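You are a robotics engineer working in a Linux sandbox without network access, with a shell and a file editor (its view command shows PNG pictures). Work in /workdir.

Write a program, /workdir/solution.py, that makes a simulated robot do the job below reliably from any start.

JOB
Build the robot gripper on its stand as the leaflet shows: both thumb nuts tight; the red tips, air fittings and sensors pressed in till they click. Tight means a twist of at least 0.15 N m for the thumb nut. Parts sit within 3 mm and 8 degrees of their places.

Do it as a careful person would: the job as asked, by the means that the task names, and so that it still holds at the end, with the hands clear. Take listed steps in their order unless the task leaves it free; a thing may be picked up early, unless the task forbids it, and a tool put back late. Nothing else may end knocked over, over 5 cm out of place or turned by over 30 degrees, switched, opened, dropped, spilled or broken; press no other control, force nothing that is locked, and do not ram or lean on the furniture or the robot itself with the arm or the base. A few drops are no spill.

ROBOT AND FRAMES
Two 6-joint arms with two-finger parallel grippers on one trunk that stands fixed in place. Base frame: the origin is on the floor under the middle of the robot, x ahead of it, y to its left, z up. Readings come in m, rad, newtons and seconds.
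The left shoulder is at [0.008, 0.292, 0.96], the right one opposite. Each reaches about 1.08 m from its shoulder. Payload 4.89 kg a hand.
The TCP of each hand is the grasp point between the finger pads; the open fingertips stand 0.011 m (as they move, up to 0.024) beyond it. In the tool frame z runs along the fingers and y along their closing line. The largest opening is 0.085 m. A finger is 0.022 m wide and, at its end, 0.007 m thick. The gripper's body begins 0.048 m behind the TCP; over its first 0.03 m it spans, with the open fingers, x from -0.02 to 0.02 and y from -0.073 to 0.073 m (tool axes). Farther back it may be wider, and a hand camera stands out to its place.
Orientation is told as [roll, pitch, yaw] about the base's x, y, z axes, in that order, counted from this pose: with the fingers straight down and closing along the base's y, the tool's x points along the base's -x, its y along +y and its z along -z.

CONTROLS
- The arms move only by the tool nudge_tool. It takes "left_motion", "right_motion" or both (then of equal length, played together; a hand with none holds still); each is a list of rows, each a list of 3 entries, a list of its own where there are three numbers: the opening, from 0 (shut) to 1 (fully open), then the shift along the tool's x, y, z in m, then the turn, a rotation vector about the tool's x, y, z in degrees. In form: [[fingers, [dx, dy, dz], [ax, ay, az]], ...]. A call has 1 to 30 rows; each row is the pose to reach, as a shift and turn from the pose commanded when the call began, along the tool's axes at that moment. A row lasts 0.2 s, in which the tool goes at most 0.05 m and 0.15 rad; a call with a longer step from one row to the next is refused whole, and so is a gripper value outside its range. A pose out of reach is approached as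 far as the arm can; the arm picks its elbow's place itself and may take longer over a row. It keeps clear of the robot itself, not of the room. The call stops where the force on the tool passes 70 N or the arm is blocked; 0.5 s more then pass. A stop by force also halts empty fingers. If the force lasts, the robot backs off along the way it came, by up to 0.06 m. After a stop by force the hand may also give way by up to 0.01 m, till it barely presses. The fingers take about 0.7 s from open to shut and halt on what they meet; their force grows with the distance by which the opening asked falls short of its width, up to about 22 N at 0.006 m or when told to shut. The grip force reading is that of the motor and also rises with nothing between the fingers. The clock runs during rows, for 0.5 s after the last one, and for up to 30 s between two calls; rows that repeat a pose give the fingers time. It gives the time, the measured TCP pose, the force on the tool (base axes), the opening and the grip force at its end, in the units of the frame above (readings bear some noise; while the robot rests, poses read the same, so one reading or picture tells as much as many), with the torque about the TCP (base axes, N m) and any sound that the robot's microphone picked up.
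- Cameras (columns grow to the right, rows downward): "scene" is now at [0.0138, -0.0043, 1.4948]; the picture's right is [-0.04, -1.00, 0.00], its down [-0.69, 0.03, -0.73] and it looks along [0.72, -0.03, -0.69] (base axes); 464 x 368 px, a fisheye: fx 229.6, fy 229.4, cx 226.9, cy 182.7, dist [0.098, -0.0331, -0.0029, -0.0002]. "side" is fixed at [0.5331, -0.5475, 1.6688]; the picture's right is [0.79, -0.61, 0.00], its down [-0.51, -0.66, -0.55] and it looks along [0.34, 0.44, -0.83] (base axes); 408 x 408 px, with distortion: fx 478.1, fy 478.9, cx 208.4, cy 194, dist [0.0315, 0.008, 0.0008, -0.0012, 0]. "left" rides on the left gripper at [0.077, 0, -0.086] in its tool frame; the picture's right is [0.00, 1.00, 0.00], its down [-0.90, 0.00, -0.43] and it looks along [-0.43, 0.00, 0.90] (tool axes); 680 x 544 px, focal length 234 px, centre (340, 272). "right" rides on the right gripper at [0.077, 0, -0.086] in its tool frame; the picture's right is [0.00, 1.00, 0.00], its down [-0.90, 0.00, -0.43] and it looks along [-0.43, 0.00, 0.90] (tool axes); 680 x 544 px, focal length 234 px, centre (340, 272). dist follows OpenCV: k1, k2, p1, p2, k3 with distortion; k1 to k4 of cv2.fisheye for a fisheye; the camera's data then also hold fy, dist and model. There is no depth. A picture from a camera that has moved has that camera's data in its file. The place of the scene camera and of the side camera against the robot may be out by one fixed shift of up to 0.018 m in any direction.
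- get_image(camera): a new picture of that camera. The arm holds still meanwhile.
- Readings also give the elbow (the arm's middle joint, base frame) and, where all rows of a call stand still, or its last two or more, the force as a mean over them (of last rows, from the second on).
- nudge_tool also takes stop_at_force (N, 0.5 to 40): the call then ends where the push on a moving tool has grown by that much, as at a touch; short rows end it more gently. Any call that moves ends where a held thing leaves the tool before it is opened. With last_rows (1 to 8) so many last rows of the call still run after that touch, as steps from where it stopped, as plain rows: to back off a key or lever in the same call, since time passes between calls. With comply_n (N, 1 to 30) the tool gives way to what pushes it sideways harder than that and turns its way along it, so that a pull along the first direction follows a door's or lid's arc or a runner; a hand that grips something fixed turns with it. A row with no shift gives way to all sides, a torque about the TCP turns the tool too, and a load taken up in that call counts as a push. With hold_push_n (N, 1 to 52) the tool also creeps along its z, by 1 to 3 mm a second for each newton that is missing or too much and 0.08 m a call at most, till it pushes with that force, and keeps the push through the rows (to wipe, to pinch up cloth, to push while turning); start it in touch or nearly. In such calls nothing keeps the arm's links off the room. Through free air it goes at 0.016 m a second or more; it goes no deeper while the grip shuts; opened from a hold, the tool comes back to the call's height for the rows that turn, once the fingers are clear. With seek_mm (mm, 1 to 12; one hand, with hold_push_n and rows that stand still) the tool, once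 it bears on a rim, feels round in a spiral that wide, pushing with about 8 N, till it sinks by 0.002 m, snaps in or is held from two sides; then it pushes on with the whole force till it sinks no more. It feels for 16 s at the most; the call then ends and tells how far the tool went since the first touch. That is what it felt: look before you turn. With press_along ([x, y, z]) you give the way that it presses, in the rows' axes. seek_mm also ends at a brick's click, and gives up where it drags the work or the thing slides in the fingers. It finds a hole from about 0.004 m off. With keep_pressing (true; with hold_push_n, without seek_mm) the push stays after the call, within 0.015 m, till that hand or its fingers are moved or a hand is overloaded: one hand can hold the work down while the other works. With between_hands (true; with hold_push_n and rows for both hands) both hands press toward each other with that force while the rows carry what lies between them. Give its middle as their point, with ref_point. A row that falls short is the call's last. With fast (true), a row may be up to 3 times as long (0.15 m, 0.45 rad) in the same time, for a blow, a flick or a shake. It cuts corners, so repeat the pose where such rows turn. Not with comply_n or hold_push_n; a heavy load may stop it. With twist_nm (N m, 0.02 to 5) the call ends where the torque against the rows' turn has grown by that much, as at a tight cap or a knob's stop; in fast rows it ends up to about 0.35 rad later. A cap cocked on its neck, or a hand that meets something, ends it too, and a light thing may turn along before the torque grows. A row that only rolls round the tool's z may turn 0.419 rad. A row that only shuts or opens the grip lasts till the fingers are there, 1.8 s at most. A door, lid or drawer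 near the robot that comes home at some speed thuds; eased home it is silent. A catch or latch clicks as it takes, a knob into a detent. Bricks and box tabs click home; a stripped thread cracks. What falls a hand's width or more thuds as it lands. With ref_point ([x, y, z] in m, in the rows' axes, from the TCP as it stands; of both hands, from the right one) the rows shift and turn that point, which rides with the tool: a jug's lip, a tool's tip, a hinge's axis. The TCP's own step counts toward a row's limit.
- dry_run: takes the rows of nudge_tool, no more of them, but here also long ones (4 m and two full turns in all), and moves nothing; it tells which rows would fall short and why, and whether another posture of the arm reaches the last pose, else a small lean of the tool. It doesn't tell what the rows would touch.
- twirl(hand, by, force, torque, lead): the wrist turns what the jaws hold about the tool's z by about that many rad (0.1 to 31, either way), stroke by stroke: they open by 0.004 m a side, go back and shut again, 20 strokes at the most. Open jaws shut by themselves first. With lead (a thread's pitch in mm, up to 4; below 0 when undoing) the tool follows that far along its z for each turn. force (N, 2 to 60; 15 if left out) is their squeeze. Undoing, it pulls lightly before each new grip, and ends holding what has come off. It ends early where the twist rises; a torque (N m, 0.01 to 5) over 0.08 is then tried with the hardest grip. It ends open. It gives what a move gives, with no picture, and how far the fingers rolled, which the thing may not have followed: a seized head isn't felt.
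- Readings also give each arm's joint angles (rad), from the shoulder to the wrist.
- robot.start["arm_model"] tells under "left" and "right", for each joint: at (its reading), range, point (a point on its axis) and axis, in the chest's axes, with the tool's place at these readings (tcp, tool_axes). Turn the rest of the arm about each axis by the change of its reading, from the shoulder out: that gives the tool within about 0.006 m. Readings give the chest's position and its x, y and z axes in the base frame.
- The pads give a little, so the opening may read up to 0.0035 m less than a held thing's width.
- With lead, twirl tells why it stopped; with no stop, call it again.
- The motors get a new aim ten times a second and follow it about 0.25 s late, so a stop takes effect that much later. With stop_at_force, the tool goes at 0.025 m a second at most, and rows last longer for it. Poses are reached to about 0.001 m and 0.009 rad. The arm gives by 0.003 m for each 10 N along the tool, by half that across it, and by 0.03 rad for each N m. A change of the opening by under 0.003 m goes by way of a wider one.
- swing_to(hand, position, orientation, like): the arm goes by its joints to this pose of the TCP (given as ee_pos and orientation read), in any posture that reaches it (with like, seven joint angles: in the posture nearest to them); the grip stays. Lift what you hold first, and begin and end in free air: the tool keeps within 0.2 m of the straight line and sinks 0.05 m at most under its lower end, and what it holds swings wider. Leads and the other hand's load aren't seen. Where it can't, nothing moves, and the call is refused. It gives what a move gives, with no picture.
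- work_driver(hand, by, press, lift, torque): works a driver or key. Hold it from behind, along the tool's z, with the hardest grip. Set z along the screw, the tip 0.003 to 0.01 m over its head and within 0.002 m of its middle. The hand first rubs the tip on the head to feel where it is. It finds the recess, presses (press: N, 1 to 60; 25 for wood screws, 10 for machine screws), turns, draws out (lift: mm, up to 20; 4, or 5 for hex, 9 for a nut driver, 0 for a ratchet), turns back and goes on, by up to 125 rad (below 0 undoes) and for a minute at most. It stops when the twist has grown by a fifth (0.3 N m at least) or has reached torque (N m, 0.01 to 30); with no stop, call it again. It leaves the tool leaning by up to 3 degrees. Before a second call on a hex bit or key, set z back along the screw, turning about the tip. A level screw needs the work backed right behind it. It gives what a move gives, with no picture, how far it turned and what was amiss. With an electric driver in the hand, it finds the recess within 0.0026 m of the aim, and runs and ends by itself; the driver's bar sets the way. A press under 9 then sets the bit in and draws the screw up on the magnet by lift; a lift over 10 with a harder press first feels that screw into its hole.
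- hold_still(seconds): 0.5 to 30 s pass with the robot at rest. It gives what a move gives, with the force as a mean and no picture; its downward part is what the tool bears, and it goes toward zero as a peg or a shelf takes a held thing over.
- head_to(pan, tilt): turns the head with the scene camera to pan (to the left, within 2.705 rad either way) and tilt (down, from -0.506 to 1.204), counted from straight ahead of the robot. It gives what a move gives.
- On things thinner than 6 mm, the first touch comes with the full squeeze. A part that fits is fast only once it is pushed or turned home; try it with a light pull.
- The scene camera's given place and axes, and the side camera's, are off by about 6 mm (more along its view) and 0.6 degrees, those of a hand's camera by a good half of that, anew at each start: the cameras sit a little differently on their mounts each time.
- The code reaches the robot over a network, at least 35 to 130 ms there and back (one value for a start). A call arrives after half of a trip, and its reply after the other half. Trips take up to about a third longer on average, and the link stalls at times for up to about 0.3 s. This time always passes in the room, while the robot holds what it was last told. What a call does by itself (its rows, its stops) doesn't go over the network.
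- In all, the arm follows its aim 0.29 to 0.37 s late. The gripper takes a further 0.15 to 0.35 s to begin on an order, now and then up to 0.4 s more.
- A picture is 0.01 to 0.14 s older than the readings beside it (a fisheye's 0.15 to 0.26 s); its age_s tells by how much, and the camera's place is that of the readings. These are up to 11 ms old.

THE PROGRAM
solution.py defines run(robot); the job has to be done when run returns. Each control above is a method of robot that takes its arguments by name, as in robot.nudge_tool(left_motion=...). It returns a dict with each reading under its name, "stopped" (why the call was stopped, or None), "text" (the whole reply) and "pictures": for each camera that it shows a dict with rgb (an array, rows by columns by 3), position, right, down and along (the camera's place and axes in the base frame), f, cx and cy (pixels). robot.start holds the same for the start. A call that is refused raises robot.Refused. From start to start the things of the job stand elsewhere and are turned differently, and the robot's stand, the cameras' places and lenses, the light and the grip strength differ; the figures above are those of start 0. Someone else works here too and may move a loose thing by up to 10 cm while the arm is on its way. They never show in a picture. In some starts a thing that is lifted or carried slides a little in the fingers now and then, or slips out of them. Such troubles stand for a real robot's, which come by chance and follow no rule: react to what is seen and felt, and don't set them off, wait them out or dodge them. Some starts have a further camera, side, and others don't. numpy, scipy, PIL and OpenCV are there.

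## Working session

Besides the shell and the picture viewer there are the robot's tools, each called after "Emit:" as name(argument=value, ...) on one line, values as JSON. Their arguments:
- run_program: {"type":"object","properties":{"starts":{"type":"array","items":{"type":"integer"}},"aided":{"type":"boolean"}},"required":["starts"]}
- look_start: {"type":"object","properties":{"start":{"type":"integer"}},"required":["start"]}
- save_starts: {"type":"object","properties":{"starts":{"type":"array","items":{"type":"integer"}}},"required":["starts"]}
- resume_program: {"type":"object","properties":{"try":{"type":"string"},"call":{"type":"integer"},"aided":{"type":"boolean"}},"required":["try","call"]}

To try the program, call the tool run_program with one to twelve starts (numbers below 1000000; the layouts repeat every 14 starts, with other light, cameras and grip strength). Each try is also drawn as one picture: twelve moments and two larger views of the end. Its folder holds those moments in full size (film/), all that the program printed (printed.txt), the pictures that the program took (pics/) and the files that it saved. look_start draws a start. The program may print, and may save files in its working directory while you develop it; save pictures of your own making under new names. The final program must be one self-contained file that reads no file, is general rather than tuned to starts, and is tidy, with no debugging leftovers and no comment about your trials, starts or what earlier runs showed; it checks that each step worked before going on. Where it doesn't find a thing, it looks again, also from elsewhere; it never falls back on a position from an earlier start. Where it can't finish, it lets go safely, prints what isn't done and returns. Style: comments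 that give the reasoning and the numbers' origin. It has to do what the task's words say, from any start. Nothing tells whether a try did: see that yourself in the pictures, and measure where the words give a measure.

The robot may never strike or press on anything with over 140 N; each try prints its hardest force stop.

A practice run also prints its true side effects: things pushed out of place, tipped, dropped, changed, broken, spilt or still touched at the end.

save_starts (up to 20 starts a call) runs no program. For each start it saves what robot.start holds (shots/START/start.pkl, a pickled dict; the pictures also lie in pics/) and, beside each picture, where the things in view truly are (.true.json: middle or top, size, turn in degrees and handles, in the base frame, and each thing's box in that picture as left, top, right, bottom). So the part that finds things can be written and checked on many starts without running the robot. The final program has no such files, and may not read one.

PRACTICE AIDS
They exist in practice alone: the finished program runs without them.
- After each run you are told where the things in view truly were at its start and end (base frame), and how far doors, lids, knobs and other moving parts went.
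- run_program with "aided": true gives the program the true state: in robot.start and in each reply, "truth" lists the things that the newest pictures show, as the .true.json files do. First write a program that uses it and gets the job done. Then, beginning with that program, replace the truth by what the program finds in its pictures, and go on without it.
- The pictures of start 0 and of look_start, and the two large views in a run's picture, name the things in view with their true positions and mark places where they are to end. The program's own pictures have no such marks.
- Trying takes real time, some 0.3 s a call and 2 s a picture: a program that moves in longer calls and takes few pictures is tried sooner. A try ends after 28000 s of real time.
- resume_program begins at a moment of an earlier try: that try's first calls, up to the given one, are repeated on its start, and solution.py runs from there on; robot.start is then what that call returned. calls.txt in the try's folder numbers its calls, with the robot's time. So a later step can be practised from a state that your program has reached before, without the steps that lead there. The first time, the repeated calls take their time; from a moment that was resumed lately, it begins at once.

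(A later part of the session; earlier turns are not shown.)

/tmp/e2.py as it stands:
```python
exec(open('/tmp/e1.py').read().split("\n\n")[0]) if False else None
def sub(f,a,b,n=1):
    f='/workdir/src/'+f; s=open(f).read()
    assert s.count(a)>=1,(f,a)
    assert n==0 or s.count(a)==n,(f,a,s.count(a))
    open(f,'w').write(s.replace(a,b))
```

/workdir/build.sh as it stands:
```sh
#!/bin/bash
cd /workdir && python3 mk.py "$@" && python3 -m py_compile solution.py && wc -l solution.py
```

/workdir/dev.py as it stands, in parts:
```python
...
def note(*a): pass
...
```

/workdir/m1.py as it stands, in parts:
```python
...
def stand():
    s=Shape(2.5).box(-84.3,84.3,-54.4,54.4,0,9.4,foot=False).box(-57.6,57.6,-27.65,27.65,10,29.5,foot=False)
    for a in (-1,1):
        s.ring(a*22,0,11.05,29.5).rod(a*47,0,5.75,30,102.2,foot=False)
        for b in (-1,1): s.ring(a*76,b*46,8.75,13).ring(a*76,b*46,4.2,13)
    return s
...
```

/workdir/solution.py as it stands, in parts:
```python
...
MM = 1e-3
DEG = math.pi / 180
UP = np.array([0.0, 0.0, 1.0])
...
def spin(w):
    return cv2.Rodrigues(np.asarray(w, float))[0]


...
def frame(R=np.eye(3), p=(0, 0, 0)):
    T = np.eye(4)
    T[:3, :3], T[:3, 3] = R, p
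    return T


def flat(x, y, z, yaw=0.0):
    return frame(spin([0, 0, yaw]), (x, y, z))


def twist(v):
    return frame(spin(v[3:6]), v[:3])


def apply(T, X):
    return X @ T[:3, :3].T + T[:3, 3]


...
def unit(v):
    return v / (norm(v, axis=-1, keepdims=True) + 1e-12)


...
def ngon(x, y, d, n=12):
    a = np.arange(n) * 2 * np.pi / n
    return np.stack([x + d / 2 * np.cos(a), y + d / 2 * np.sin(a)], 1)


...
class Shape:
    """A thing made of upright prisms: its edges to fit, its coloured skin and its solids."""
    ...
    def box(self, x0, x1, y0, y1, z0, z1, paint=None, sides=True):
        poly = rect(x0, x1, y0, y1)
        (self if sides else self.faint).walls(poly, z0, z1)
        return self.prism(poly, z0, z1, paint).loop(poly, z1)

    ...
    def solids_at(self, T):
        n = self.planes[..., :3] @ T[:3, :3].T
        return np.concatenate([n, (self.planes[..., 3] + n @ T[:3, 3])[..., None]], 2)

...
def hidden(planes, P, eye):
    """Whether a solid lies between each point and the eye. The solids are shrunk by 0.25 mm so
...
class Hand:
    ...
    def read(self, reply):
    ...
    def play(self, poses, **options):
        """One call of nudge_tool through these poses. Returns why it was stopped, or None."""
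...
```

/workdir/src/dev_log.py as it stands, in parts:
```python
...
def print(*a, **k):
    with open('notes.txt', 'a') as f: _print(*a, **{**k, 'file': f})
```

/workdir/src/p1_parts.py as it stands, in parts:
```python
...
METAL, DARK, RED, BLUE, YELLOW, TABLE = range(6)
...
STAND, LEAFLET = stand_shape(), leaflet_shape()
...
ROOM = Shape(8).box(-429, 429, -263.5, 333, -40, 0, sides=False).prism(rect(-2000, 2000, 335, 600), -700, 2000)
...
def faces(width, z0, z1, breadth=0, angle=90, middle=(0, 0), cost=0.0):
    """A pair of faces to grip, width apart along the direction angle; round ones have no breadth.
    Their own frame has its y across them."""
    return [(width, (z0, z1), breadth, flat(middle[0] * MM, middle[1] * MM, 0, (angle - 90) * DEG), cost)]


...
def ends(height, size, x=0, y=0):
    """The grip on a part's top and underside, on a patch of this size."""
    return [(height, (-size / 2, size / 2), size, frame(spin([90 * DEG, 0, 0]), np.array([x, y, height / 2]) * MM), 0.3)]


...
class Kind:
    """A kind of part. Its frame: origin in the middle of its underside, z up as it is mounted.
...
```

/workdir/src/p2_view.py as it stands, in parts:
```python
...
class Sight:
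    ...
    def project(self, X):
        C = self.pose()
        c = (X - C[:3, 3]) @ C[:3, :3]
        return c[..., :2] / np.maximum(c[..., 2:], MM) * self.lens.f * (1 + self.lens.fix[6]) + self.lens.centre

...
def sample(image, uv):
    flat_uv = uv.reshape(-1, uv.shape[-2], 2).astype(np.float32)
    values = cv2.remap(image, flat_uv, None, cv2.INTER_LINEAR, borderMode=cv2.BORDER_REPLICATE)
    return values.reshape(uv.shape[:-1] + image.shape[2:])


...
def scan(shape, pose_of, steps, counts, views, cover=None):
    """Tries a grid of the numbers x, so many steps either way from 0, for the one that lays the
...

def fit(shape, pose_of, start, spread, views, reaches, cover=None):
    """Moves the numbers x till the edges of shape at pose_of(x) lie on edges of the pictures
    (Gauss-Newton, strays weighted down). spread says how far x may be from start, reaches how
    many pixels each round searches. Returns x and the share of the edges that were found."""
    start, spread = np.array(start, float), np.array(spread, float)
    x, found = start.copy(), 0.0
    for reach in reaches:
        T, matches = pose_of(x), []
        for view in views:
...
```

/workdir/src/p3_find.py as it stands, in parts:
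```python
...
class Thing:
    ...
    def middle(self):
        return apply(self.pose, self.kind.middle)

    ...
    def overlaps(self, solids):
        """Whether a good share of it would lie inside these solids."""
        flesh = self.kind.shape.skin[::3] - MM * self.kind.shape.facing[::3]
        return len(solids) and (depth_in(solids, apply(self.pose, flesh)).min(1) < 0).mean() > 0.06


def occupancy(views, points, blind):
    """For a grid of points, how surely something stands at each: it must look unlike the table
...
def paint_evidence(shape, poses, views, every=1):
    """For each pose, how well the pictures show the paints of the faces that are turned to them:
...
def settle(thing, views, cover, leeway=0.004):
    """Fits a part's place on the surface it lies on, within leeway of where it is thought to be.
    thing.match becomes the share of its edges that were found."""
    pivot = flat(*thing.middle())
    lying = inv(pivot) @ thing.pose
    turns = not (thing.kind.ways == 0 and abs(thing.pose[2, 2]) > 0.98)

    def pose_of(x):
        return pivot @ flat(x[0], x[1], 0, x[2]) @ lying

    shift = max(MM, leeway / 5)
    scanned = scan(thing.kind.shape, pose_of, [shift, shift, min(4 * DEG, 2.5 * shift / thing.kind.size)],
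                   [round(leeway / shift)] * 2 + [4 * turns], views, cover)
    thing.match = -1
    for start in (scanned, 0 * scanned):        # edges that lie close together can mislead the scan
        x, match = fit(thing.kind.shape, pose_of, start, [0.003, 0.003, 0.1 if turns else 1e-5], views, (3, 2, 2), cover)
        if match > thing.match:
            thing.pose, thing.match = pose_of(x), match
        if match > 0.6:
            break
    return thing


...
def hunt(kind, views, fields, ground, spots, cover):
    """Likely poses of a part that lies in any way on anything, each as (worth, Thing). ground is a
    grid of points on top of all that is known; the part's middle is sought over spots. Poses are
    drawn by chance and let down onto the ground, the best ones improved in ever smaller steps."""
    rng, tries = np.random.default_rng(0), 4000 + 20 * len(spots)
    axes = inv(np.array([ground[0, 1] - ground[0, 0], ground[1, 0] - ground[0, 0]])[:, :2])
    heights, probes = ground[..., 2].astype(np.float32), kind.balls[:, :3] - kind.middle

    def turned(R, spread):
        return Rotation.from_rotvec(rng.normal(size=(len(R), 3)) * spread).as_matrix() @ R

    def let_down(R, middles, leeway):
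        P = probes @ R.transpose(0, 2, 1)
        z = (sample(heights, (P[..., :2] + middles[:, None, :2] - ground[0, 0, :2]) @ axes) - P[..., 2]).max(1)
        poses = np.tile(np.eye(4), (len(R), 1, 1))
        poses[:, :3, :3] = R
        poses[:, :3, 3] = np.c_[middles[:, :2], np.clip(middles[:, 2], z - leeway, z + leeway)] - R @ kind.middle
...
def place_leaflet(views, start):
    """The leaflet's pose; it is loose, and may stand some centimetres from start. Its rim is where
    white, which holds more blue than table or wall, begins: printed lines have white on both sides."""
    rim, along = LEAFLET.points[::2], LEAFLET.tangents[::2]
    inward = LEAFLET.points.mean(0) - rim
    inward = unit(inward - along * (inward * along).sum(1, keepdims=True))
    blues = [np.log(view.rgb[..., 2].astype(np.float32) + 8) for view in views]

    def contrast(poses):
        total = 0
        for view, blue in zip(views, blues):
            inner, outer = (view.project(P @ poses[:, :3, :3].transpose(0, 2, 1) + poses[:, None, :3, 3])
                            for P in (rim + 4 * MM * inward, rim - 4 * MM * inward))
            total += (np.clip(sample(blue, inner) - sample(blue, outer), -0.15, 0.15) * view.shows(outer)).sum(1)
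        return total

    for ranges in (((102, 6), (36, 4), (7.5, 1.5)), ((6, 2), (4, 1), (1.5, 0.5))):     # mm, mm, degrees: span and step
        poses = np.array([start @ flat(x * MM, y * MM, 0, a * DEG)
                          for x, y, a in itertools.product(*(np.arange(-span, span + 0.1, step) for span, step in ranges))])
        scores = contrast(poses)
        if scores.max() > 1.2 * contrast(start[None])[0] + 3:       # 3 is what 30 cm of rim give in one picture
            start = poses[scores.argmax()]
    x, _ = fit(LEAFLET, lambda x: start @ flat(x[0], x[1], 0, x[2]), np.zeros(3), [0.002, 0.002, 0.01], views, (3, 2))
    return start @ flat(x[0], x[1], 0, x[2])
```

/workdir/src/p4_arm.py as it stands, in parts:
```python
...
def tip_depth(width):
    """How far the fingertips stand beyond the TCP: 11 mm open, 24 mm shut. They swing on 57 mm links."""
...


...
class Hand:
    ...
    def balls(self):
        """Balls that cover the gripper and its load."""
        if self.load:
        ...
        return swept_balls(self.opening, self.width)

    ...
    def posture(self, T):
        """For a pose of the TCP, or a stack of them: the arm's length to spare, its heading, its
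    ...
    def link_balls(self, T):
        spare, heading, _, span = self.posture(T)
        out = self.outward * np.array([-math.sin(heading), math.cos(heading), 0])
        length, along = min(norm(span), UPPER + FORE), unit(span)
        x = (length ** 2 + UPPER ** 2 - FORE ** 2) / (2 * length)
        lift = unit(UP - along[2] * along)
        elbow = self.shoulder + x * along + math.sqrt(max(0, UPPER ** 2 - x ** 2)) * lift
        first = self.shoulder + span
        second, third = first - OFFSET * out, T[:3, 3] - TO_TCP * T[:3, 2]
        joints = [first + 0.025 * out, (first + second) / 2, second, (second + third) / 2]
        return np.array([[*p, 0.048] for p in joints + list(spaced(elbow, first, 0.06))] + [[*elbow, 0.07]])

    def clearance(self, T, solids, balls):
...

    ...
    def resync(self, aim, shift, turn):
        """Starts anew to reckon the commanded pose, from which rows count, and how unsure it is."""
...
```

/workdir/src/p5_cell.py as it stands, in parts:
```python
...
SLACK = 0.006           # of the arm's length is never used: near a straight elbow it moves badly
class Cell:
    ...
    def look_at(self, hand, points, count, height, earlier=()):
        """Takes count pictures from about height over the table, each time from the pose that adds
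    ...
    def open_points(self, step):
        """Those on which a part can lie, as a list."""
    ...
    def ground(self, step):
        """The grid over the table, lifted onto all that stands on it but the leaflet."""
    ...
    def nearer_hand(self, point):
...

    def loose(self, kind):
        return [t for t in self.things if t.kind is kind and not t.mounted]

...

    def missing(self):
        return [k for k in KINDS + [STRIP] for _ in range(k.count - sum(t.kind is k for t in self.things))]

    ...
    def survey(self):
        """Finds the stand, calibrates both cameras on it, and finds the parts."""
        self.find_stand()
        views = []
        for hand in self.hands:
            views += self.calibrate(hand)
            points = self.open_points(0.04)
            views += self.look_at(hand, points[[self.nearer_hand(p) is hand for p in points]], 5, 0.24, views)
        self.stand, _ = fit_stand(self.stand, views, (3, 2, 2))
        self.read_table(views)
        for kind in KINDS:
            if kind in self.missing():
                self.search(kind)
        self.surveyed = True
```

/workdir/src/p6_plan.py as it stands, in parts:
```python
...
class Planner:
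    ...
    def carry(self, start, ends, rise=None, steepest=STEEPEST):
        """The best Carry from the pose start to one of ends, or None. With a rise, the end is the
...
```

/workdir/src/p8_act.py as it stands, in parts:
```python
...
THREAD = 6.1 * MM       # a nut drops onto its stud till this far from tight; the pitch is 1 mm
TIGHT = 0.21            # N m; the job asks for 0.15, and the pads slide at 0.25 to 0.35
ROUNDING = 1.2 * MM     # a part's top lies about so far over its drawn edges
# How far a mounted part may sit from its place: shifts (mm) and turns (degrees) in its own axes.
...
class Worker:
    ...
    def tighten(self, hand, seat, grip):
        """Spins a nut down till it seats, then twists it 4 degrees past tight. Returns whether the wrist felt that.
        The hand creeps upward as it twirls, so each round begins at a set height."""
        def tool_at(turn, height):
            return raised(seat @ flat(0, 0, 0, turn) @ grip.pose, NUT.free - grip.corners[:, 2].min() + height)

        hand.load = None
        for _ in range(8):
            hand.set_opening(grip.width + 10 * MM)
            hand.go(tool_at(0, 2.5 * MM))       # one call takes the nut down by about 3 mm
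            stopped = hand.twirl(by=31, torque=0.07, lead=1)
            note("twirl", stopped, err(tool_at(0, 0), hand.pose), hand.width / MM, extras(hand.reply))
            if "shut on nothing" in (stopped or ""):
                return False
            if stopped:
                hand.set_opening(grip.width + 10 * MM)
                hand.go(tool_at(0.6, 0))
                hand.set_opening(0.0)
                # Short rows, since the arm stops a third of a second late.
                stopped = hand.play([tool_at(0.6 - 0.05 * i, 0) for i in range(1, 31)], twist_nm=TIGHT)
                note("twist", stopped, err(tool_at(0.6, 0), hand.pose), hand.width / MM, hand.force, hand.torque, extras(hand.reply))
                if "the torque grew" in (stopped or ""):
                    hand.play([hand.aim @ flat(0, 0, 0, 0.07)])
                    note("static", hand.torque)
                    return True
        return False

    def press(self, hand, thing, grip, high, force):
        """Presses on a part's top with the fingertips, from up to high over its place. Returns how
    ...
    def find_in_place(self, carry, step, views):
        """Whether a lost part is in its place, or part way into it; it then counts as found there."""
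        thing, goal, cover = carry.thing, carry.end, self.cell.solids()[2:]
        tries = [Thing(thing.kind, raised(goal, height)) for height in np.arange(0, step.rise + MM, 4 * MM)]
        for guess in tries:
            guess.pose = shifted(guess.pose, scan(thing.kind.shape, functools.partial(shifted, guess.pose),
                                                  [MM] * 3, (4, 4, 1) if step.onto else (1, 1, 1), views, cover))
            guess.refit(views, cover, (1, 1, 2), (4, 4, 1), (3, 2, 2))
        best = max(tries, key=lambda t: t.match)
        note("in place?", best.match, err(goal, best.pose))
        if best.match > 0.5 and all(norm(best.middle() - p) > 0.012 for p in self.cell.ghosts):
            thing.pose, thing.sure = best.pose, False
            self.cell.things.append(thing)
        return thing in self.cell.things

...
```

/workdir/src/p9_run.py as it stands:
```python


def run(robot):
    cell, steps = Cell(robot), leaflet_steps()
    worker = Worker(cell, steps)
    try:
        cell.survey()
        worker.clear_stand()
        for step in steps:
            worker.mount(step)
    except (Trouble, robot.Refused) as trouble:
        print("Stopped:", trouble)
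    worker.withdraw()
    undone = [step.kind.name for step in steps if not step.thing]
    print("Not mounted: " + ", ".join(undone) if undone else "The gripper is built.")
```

```bash
cd /workdir && cat > /tmp/ed.py <<'EOF'
exec(open('/tmp/e2.py').read())
sub('p8_act.py','''        """Spins a nut down till it seats, then twists it 4 degrees past tight. Returns whether the wrist felt that.
        The hand creeps upward as it twirls, so each round begins at a set height."""''','''        """Spins a nut down till it seats, then twists it tight. Returns whether the wrist, at rest, bore
        that twist. The hand creeps upward as it twirls, so each round begins at a set height."""''')
sub('p8_act.py','''                if "the torque grew" in (stopped or ""):
                    hand.play([hand.aim @ flat(0, 0, 0, 0.07)])
                    note("static", hand.torque)
                    return True
''','''                for turn in (0.07, 0.03, 0.03):     # after a stop the wrist springs back; it is wound up again
                    hand.play([hand.aim @ flat(0, 0, 0, turn)] * 3)
                    note("static", hand.torque, hand.force)
                    if hand.torque[2] > TIGHT:
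                        break
                if hand.torque[2] > ENOUGH:
                    return True
''')
sub('p8_act.py','''TIGHT = 0.21            # N m; the job asks for 0.15, and the pads slide at 0.25 to 0.35
''','''ENOUGH = 0.175          # N m: the job's 0.15, and twice the noise of a reading
TIGHT = 0.21            # N m to aim for; the pads slide at 0.25 to 0.35
''')
sub('p9_run.py','''    except (Trouble, robot.Refused) as trouble:
        print("Stopped:", trouble)
''','''    except Exception as trouble:        # whatever ends the work, the hands are to let go safely
        print("Stopped:", trouble)
        note(traceback.format_exc())
''')
EOF
python3 /tmp/ed.py; ./build.sh; awk 'length>125 {print FILENAME": "FNR": "$0}' solution.py
```

```text
2128 solution.py
solution.py: 620:     x, y, _, yaw = np.median([scan(STAND, lambda d: stand @ flat(*d), [2 * MM, 2 * MM, 5 * MM, 2 * DEG], [15, 15, 2, 2], [view])
solution.py: 764:             middle, rim = (view.project(apply(T, np.c_[ngon(0, 0, 2) * size, np.zeros(12)] * MM)) for size in ((2, 4), (6.8, 10)))
solution.py: 766:             total += facing * (0.85 - np.median(sample(view.rgb, middle)[:, 0]) / (1 + np.median(sample(view.rgb, rim)[:, 0])))
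solution.py: 784:             turns = np.array([flat(*point + lift * UP, a * DEG) @ rest for a in range(0, span, 15 if kind.size < 0.1 else 8)])
solution.py: 860:             edge_evidence(kind, T, views, soft) + 0.4 * paint_evidence(kind.shape, T, views, len(kind.shape.skin) // 40 | 1)[0]
solution.py: 866:     for share, step, blur in ((1, 4, 2.5), (0.7, 3, 2), (0.5, 2.5, 1.5), (0.25, 2, 1.5), (0.15, 1.5, 1), (0.1, 1, 0.7), (0.05, 0.6, 0.5)):
solution.py: 938:                     for poorer in sorted((t for t in found if t.kind is thing.kind), key=lambda t: -t.match)[wanted.count(thing.kind):]:
solution.py: 1276:             rules = [(known, min(margin, at_start))] + [(with_unseen, margin)] * (len(via) + 1) + [(known, min(margin, at_goal))]
solution.py: 1385:             return unit(eye - points), ~hidden(blinds, points, eye) * np.exp(-(norm(eye - points, axis=1) / height / 1.6) ** 2)
solution.py: 1462:         for thing in [t for t in self.things if t.sure and not t.mounted and (near is None or norm((t.middle() - near)[:2]) < 0.13)]:
solution.py: 1513:                     views = views + self.look_at(hand, points[[self.nearer_hand(p) is hand for p in points]], 7, height, views)
solution.py: 1600:         self.solids = {hand: np.concatenate([cell.solids(hand, thing)] + [t.solids() for t in coming]) for hand in cell.hands}
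solution.py: 2048:         for thing, other in sorted(itertools.product(things, cell.things), key=lambda p: norm(p[0].middle() - p[1].middle())):
```

```bash
cd /workdir && cp solution.py /tmp/before.py && awk 'length>120 {print FNR": "$0}' solution.py
```

```text
336:     return [(height, (-size / 2, size / 2), size, frame(spin([90 * DEG, 0, 0]), np.array([x, y, height / 2]) * MM), 0.3)]
372:             if any(abs(n[2] + T[2, 2]) < 0.02 if self.ways == 0 else n @ T[2, :3] < -0.99 for n in twins for T in rests):
413: COLLAR = Kind("collar", 2, turned_shape((15.8, 8.4, DARK), bore=6.6), 0, faces(16, 1, 8), 1.5, ends(9, 11), reversible=True)
416: FINGER = Kind("finger", 2, Shape().box(-12, 12, -17, 16.7, 0, 17.5, METAL).box(-4.9, 4.9, -17, -0.8, 17.5, 58.6, METAL), 1,
421:                                         (13.2, 46.3, YELLOW)), 0, faces(14, 27, 47), 27, faces(11.5, 1, 18) + ends(48, 8))
620:     x, y, _, yaw = np.median([scan(STAND, lambda d: stand @ flat(*d), [2 * MM, 2 * MM, 5 * MM, 2 * DEG], [15, 15, 2, 2], [view])
641:             np.add.at(kernel, tuple(np.round(P[:, :2] / cell + 35).astype(int).T), -(T[:, 1] + 1j * T[:, 0]) ** 2 / len(P))
642:             score = score * np.maximum(0, cv2.filter2D(field[0], -1, kernel.real) + cv2.filter2D(field[1], -1, kernel.imag))
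751:         x, match = fit(thing.kind.shape, pose_of, start, [0.003, 0.003, 0.1 if turns else 1e-5], views, (3, 2, 2), cover)
764:             middle, rim = (view.project(apply(T, np.c_[ngon(0, 0, 2) * size, np.zeros(12)] * MM)) for size in ((2, 4), (6.8, 10)))
766:             total += facing * (0.85 - np.median(sample(view.rgb, middle)[:, 0]) / (1 + np.median(sample(view.rgb, rim)[:, 0])))
784:             turns = np.array([flat(*point + lift * UP, a * DEG) @ rest for a in range(0, span, 15 if kind.size < 0.1 else 8)])
860:             edge_evidence(kind, T, views, soft) + 0.4 * paint_evidence(kind.shape, T, views, len(kind.shape.skin) // 40 | 1)[0]
866:     for share, step, blur in ((1, 4, 2.5), (0.7, 3, 2), (0.5, 2.5, 1.5), (0.25, 2, 1.5), (0.15, 1.5, 1), (0.1, 1, 0.7), (0.05, 0.6, 0.5)):
938:                     for poorer in sorted((t for t in found if t.kind is thing.kind), key=lambda t: -t.match)[wanted.count(thing.kind):]:
963:                           for x, y, a in itertools.product(*(np.arange(-span, span + 0.1, step) for span, step in ranges))])
1134:             self.resync(frame(end[:3, :3], self.pose[:3, 3] - max(0, self.force[2]) * 0.55 * MM * UP), 2 * MM, 0.15 * DEG)
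1248:             return hand.slack(poses).min() > 0 and all(hand.clearance(T, solids, balls) > needed - 2 * MM for T in poses)
1263:         if hand.load:       # it is turned while still low, till 13 cm before the goal; from some side it comes in lowest
1273:         for way in sorted(itertools.product(heights, starts, vias, margins), key=lambda w: sum(price for price, _ in w)):
1276:             rules = [(known, min(margin, at_start))] + [(with_unseen, margin)] * (len(via) + 1) + [(known, min(margin, at_goal))]
1385:             return unit(eye - points), ~hidden(blinds, points, eye) * np.exp(-(norm(eye - points, axis=1) / height / 1.6) ** 2)
1462:         for thing in [t for t in self.things if t.sure and not t.mounted and (near is None or norm((t.middle() - near)[:2]) < 0.13)]:
1479:         likely = (occupancy(views, grid + 6 * MM * UP, LEAFLET.solids_at(self.leaflet))[0] > 0.3) | (ground - grid).any(2)
1488:             if worth > least and not thing.overlaps(cover) and all(norm(thing.middle() - p) > 0.012 for p in self.ghosts):
1498:         views = self.look_at(self.nearer_hand(near), points, 4 if norm((near - self.stand[:3, 3])[:2]) > 0.2 else 6, 0.2)
1513:                     views = views + self.look_at(hand, points[[self.nearer_hand(p) is hand for p in points]], 7, height, views)
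1569:                     pose = own @ frame(R, (centre + depth * forward + aside * side) * MM - tip_depth(width * MM) * forward)
1600:         self.solids = {hand: np.concatenate([cell.solids(hand, thing)] + [t.solids() for t in coming]) for hand in cell.hands}
1614:         costs += np.where(slack > SLACK, 25 * np.maximum(0, 0.025 - slack) + 0.02 * np.abs(hand.posture(tools)[2]), np.inf)
1652:                 fits = (upright > math.cos(limit)) & (lowest > floor) & (np.abs(poses[:, 2, :3] @ grip.pose[:3, 1]) < slant)
1684:         edge = -np.max(points @ ROOM.solids_at(self.cell.stand)[0, :, :3].T - ROOM.solids_at(self.cell.stand)[0, :, 3], 1,
1984:         over = 0 if felt_home and there else self.press(hand, thing, carry.grip, max(0, short), 35 if step.clicks else 12)
2048:         for thing, other in sorted(itertools.product(things, cell.things), key=lambda p: norm(p[0].middle() - p[1].middle())):
```

```bash
cd /workdir && cat > /tmp/ed.py <<'EOF'
exec(open('/tmp/e2.py').read())
sub('p1_parts.py','''    return [(height, (-size / 2, size / 2), size, frame(spin([90 * DEG, 0, 0]), np.array([x, y, height / 2]) * MM), 0.3)]''',
'''    own = frame(spin([90 * DEG, 0, 0]), np.array([x, y, height / 2]) * MM)
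    return [(height, (-size / 2, size / 2), size, own, 0.3)]''')
sub('p1_parts.py','''else n @ T[2, :3] < -0.99 for n in twins for T in rests):''','''else n @ T[2, :3] < -0.99
                   for n in twins for T in rests):''')
sub('p1_parts.py','''bore=6.6), 0, faces(16, 1, 8), 1.5, ends(9, 11), reversible=True)''','''bore=6.6), 0,
              faces(16, 1, 8), 1.5, ends(9, 11), reversible=True)''')
sub('p1_parts.py','''FINGER = Kind("finger", 2, Shape().box(-12, 12, -17, 16.7, 0, 17.5, METAL).box(''','''FINGER = Kind("finger", 2,
              Shape().box(-12, 12, -17, 16.7, 0, 17.5, METAL).box(''')
sub('p1_parts.py','''(13.2, 46.3, YELLOW)), 0, faces(14, 27, 47), 27,''','''(13.2, 46.3, YELLOW)), 0,
              faces(14, 27, 47), 27,''')
sub('p2_view.py','''    x, y, _, yaw = np.median([scan(STAND, lambda d: stand @ flat(*d), [2 * MM, 2 * MM, 5 * MM, 2 * DEG], [15, 15, 2, 2], [view])
                              for view in views], axis=0)''','''    steps, counts = [2 * MM, 2 * MM, 5 * MM, 2 * DEG], [15, 15, 2, 2]
    x, y, _, yaw = np.median([scan(STAND, lambda d: stand @ flat(*d), steps, counts, [view]) for view in views], axis=0)''')
sub('p2_view.py','''            np.add.at(kernel, tuple(np.round(P[:, :2] / cell + 35).astype(int).T), -(T[:, 1] + 1j * T[:, 0]) ** 2 / len(P))
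            score = score * np.maximum(0, cv2.filter2D(field[0], -1, kernel.real) + cv2.filter2D(field[1], -1, kernel.imag))''',
'''            cells = tuple(np.round(P[:, :2] / cell + 35).astype(int).T)
            np.add.at(kernel, cells, -(T[:, 1] + 1j * T[:, 0]) ** 2 / len(P))
            match = cv2.filter2D(field[0], -1, kernel.real) + cv2.filter2D(field[1], -1, kernel.imag)
            score = score * np.maximum(0, match)''')
sub('p3_find.py','''    thing.match = -1
''','''    thing.match, spread = -1, [0.003, 0.003, 0.1 if turns else 1e-5]
''')
sub('p3_find.py','''start, [0.003, 0.003, 0.1 if turns else 1e-5], views''','''start, spread, views''')
sub('p3_find.py','''            middle, rim = (view.project(apply(T, np.c_[ngon(0, 0, 2) * size, np.zeros(12)] * MM)) for size in ((2, 4), (6.8, 10)))
''','''            middle, rim = (view.project(apply(T, np.c_[ngon(0, 0, 2) * size, np.zeros(12)] * MM))
                           for size in ((2, 4), (6.8, 10)))
''')
sub('p3_find.py','''            total += facing * (0.85 - np.median(sample(view.rgb, middle)[:, 0]) / (1 + np.median(sample(view.rgb, rim)[:, 0])))
''','''            inner, outer = (np.median(sample(view.rgb, uv)[:, 0]) for uv in (middle, rim))
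            total += facing * (0.85 - inner / (1 + outer))
''')
sub('p3_find.py','''@ rest for a in range(0, span, 15 if''','''@ rest
                              for a in range(0, span, 15 if''')
sub('p3_find.py','''    heights, probes = ground[..., 2].astype(np.float32), kind.balls[:, :3] - kind.middle
''','''    heights, probes = ground[..., 2].astype(np.float32), kind.balls[:, :3] - kind.middle
    every = len(kind.shape.skin) // 40 | 1
''')
sub('p3_find.py','''paint_evidence(kind.shape, T, views, len(kind.shape.skin) // 40 | 1)[0]
            for T in lots])''','''paint_evidence(kind.shape, T, views, every)[0] for T in lots])''')
sub('p3_find.py','''    for share, step, blur in ((1, 4, 2.5), (0.7, 3, 2), (0.5, 2.5, 1.5), (0.25, 2, 1.5), (0.15, 1.5, 1), (0.1, 1, 0.7), (0.05, 0.6, 0.5)):
''','''    for share, step, blur in ((1, 4, 2.5), (0.7, 3, 2), (0.5, 2.5, 1.5), (0.25, 2, 1.5),        # kept, mm, px
                              (0.15, 1.5, 1), (0.1, 1, 0.7), (0.05, 0.6, 0.5)):
''')
sub('p3_find.py','''                    for poorer in sorted((t for t in found if t.kind is thing.kind), key=lambda t: -t.match)[wanted.count(thing.kind):]:
''','''                    alike = sorted((t for t in found if t.kind is thing.kind), key=lambda t: -t.match)
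                    for poorer in alike[wanted.count(thing.kind):]:
''')
sub('p3_find.py','''        poses = np.array([start @ flat(x * MM, y * MM, 0, a * DEG)
                          for x, y, a in itertools.product(*(np.arange(-span, span + 0.1, step) for span, step in ranges))])
''','''        grid = itertools.product(*(np.arange(-span, span + 0.1, step) for span, step in ranges))
        poses = np.array([start @ flat(x * MM, y * MM, 0, a * DEG) for x, y, a in grid])
''')
sub('p4_arm.py','''            self.resync(frame(end[:3, :3], self.pose[:3, 3] - max(0, self.force[2]) * 0.55 * MM * UP), 2 * MM, 0.15 * DEG)
''','''            deeper = max(0, self.force[2]) * 0.55 * MM
            self.resync(frame(end[:3, :3], self.pose[:3, 3] - deeper * UP), 2 * MM, 0.15 * DEG)
''')
sub('p5_cell.py','''.min() > 0 and all(hand.clearance(T, solids, balls) > needed''','''.min() > 0 \\
                and all(hand.clearance(T, solids, balls) > needed''')
sub('p5_cell.py','''        if hand.load:       # it is turned while still low, till 13 cm before the goal; from some side it comes in lowest
''','''        if hand.load:
            # It is turned while still low, till 13 cm before the goal; from some side it comes in lowest.
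''')
sub('p5_cell.py','''        for way in sorted(itertools.product(heights, starts, vias, margins), key=lambda w: sum(price for price, _ in w)):
''','''        ways = itertools.product(heights, starts, vias, margins)
        for way in sorted(ways, key=lambda w: sum(price for price, _ in w)):
''')
sub('p5_cell.py','''            rules = [(known, min(margin, at_start))] + [(with_unseen, margin)] * (len(via) + 1) + [(known, min(margin, at_goal))]
''','''            across = [(with_unseen, margin)] * (len(via) + 1)
            rules = [(known, min(margin, at_start)), *across, (known, min(margin, at_goal))]
''')
sub('p5_cell.py','''            return unit(eye - points), ~hidden(blinds, points, eye) * np.exp(-(norm(eye - points, axis=1) / height / 1.6) ** 2)
''','''            nearness = np.exp(-(norm(eye - points, axis=1) / height / 1.6) ** 2)
            return unit(eye - points), ~hidden(blinds, points, eye) * nearness
''')
sub('p5_cell.py','''        for thing in [t for t in self.things if t.sure and not t.mounted and (near is None or norm((t.middle() - near)[:2]) < 0.13)]:
''','''        nearby = [t for t in self.things if near is None or norm((t.middle() - near)[:2]) < 0.13]
        for thing in [t for t in nearby if t.sure and not t.mounted]:
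''')
sub('p5_cell.py','''        likely = (occupancy(views, grid + 6 * MM * UP, LEAFLET.solids_at(self.leaflet))[0] > 0.3) | (ground - grid).any(2)
        found = []
''','''        filled, _ = occupancy(views, grid + 6 * MM * UP, LEAFLET.solids_at(self.leaflet))
        likely, found = (filled > 0.3) | (ground - grid).any(2), []
''')
sub('p5_cell.py','''            if worth > least and not thing.overlaps(cover) and all(norm(thing.middle() - p) > 0.012 for p in self.ghosts):
''','''            if worth > least and not thing.overlaps(cover) and not self.is_ghost(thing):
''')
sub('p5_cell.py','''    def missing(self):
''','''    def is_ghost(self, thing):
        return any(norm(thing.middle() - place) < 0.012 for place in self.ghosts)

    def missing(self):
''')
sub('p8_act.py','''all(norm(best.middle() - p) > 0.012 for p in self.cell.ghosts):''','''not self.cell.is_ghost(best):''')
sub('p5_cell.py','''        views = self.look_at(self.nearer_hand(near), points, 4 if norm((near - self.stand[:3, 3])[:2]) > 0.2 else 6, 0.2)
''','''        count = 4 if norm((near - self.stand[:3, 3])[:2]) > 0.2 else 6
        views = self.look_at(self.nearer_hand(near), points, count, 0.2)
''')
sub('p5_cell.py','''                    views = views + self.look_at(hand, points[[self.nearer_hand(p) is hand for p in points]], 7, height, views)
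''','''                    views = views + self.look_at(hand, self.share(hand, points), 7, height, views)
''')
sub('p5_cell.py','''            points = self.open_points(0.04)
            views += self.look_at(hand, points[[self.nearer_hand(p) is hand for p in points]], 5, 0.24, views)
''','''            views += self.look_at(hand, self.share(hand, self.open_points(0.04)), 5, 0.24, views)
''')
sub('p5_cell.py','''    def loose(self, kind):
''','''    def share(self, hand, points):
        return points[[self.nearer_hand(p) is hand for p in points]]

    def loose(self, kind):
''')
sub('p6_plan.py','''                    pose = own @ frame(R, (centre + depth * forward + aside * side) * MM - tip_depth(width * MM) * forward)
''','''                    tips = (centre + depth * forward + aside * side) * MM
                    pose = own @ frame(R, tips - tip_depth(width * MM) * forward)
''')
sub('p6_plan.py','''for t in coming]) for hand in cell.hands}''','''for t in coming])
                       for hand in cell.hands}''')
sub('p6_plan.py','''        costs += np.where(slack > SLACK, 25 * np.maximum(0, 0.025 - slack) + 0.02 * np.abs(hand.posture(tools)[2]), np.inf)
''','''        strain = 25 * np.maximum(0, 0.025 - slack) + 0.02 * np.abs(hand.posture(tools)[2])
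        costs += np.where(slack > SLACK, strain, np.inf)
''')
sub('p6_plan.py','''                fits = (upright > math.cos(limit)) & (lowest > floor) & (np.abs(poses[:, 2, :3] @ grip.pose[:3, 1]) < slant)
''','''                aslant = np.abs(poses[:, 2, :3] @ grip.pose[:3, 1])
                fits = (upright > math.cos(limit)) & (lowest > floor) & (aslant < slant)
''')
sub('p6_plan.py','''        edge = -np.max(points @ ROOM.solids_at(self.cell.stand)[0, :, :3].T - ROOM.solids_at(self.cell.stand)[0, :, 3], 1,
                       where=np.abs(ROOM.planes[0, :, 2]) < 0.5, initial=-1)
''','''        sides = ROOM.solids_at(self.cell.stand)[0, np.abs(ROOM.planes[0, :, 2]) < 0.5]      # of the table
        edge = (sides[:, 3] - points @ sides[:, :3].T).min(1)
''')
sub('p8_act.py','''        over = 0 if felt_home and there else self.press(hand, thing, carry.grip, max(0, short), 35 if step.clicks else 12)
''','''        force = 35 if step.clicks else 12
        over = 0 if felt_home and there else self.press(hand, thing, carry.grip, max(0, short), force)
''')
sub('p8_act.py','''        for thing, other in sorted(itertools.product(things, cell.things), key=lambda p: norm(p[0].middle() - p[1].middle())):
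''','''        pairs = itertools.product(things, cell.things)      # a neighbour may be in the way
        for thing, other in sorted(pairs, key=lambda p: norm(p[0].middle() - p[1].middle())):
''')
EOF
python3 /tmp/ed.py; ./build.sh; awk 'length>120 {print FNR": "$0}' solution.py
cat > undefined.py <<'EOF'
import ast,builtins,symtable,sys
src=open('solution.py').read(); top=symtable.symtable(src,'s','exec')
defined={s.get_name() for s in top.get_symbols() if s.is_assigned() or s.is_imported() or s.is_namespace()}|set(dir(builtins))
used=set()
def walk(t):
    for s in t.get_symbols():
        if s.is_referenced() and (s.is_global() or t is top): used.add(s.get_name())
        if t.get_type()=='function' and s.is_local() and not s.is_referenced() and not s.is_parameter() and s.get_name()!='_' and not any(s.get_name() in c.get_identifiers() for c in t.get_children()): print('unused local',t.get_name(),s.get_name())
    for c in t.get_children(): walk(c)
walk(top); print('undefined',used-defined); print('unused',defined-set(dir(builtins))-used)
tree=ast.parse(src); attrs={n.attr for n in ast.walk(tree) if isinstance(n,ast.Attribute) and isinstance(n.ctx,ast.Load)}
print('unused methods',[f.name for c in tree.body if isinstance(c,ast.ClassDef) for f in c.body if isinstance(f,ast.FunctionDef) and f.name not in attrs and f.name!='__init__'])
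print('unused attrs',{n.attr for n in ast.walk(tree) if isinstance(n,ast.Attribute) and isinstance(n.ctx,ast.Store)}-attrs)
EOF
python3 undefined.py; cat t13.py | head -30; cat t48.py | head -40
```

```text
2159 solution.py
unused local edges d
unused local tilts hinge
unused local misfit Ty
unused local recentre_stand steps
unused local recentre_stand counts
unused local best_views above
unused local identify lift
unused local strange_edges pose
unused local rate soft
unused local detect seen
unused local gripper_balls inner
unused local gripper_balls outer
unused local link_balls spare
unused local route at_height
unused local route stride
unused local look_at still_wanted
unused local rummage known
unused local rummage fields
unused local carry turns
unused local carry pivot
unused local ferries spot
unused local find_in_place goal
undefined set()
unused {'run'}
unused methods []
unused attrs set()
import dev
from dev import *
dev.VERBOSE='-v' in sys.argv
for n in [int(a) for a in sys.argv[1:] if a!='-v']:
    t=time.time(); r=prep(n); t1=time.time(); F=detect(r.V,r.P,r.blind,r.fixed,[k for k in KINDS+[STRIP] for _ in range(k.count)])
    bad=[(k.name,c) for k in KINDS+[STRIP] if (c:=sum(f.kind is k for f in F))!=k.count]
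    err=[]
    for tr in truth(n):
        c=np.array(tr['centre']); cand=[f for f in F if f.kind.name.endswith(NAMES[tr['name']])]
        if not cand: continue
        ctr=lambda f: apply(f.pose,(f.kind.shape.corners.min(0)+f.kind.shape.corners.max(0))/2)
        f=min(cand,key=lambda f:norm(ctr(f)-c)); e=norm((ctr(f)-c)[:2])*1e3; a=0 if f.kind.ways==0 else abs(wrap((unspin(f.pose)[2]-tr['yaw']*DEG)*f.kind.ways))/f.kind.ways/DEG
        if e>1.3 or a>2: err.append((f.kind.name,round(e,1),round(a)))
    print(n,'t',round(t1-t),round(time.time()-t1),'counts',bad,'err',err,'notup',[(f.kind.name,f.pose[2,:3].round(1).tolist()) for f in F if not f.upright()],'low',[(f.kind.name,*map(float,f.dbg)) for f in sorted(F,key=lambda f:f.match)[:3]])
    pickle.dump(dict(stand=r.stand,leaf=r.leaf,things=[(f.kind.name,f.pose) for f in F]),open(f'/workdir/old/lay{n}.pkl','wb'))
from t16 import *
import t16
for n in map(int,sys.argv[1:]):
    c=load(n); t0=time.time(); w=W(c,leaflet_steps()); w.out=''; PROF.clear()
    for h in c.hands: h.opening=FULL; h.go(c.home(h))
    w.clear_stand()
    for st in w.steps:
        try: w.mount(st)
        except Trouble as e: w.out+='FAIL '+str(e)+' '
    print(n,round(time.time()-t0),'s',' '.join(f'{k[:3]}{max(p)}/{sum(z>70 for z in p)}/{len(p)}' for k,p in PROF), 'FAIL' in w.out, '[' in w.out,flush=True)
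```

```bash
cd /workdir && python3 - <<'EOF'
exec(open('/tmp/e2.py').read())
sub('p4_arm.py','''        spare, heading, _, span = self.posture(T)
        out =''','''        _, heading, _, span = self.posture(T)
        out =''')
EOF
(python3 t13.py 0 5 10 > /tmp/a.txt 2>&1 & python3 t48.py 3 7 > /tmp/b.txt 2>&1; wait); cut -c1-260 /tmp/a.txt /tmp/b.txt; ./build.sh log exp cap
```

```text
0 t 3 112 counts [] err [] notup [] low [('finger', 0.56, 0.32, 0.88), ('cover plate', 0.64, 0.55, 1.0), ('rack', 0.65, 0.39, 0.87)]
5 t 3 52 counts [] err [] notup [] low [('dowel', 0.62, 0.33, 0.55), ('finger', 0.62, 0.4, 0.94), ('finger', 0.63, 0.42, 0.95)]
10 t 3 29 counts [] err [('red tip', np.float64(0.2), 2)] notup [] low [('rack', 0.62, 0.15, 0.82), ('finger', 0.62, 0.28, 0.91), ('finger', 0.65, 0.45, 1.0)]
3 77 s dow128/22/30 dow128/10/21 ada78/3/33 ada128/15/26 hou128/18/32 pin108/9/23 rac128/15/36 rac128/13/22 cov130/15/16 col48/0/26 col128/9/16 col128/14/22 thu128/10/11 thu128/10/17 fin128/10/15 fin128/9/26 red154/8/15 red168/14/29 air128/9/18 air128/21/29 se
7 75 s dow128/9/18 dow128/16/28 ada128/33/38 hou128/15/16 pin98/8/16 rac128/16/35 rac48/0/20 rac128/16/29 cov130/11/12 col128/30/33 col128/14/18 thu128/26/28 thu128/14/15 fin128/10/31 fin128/24/28 red168/12/24 red168/12/27 air128/9/10 air128/12/23 sen128/12/16
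2299 solution.py
```

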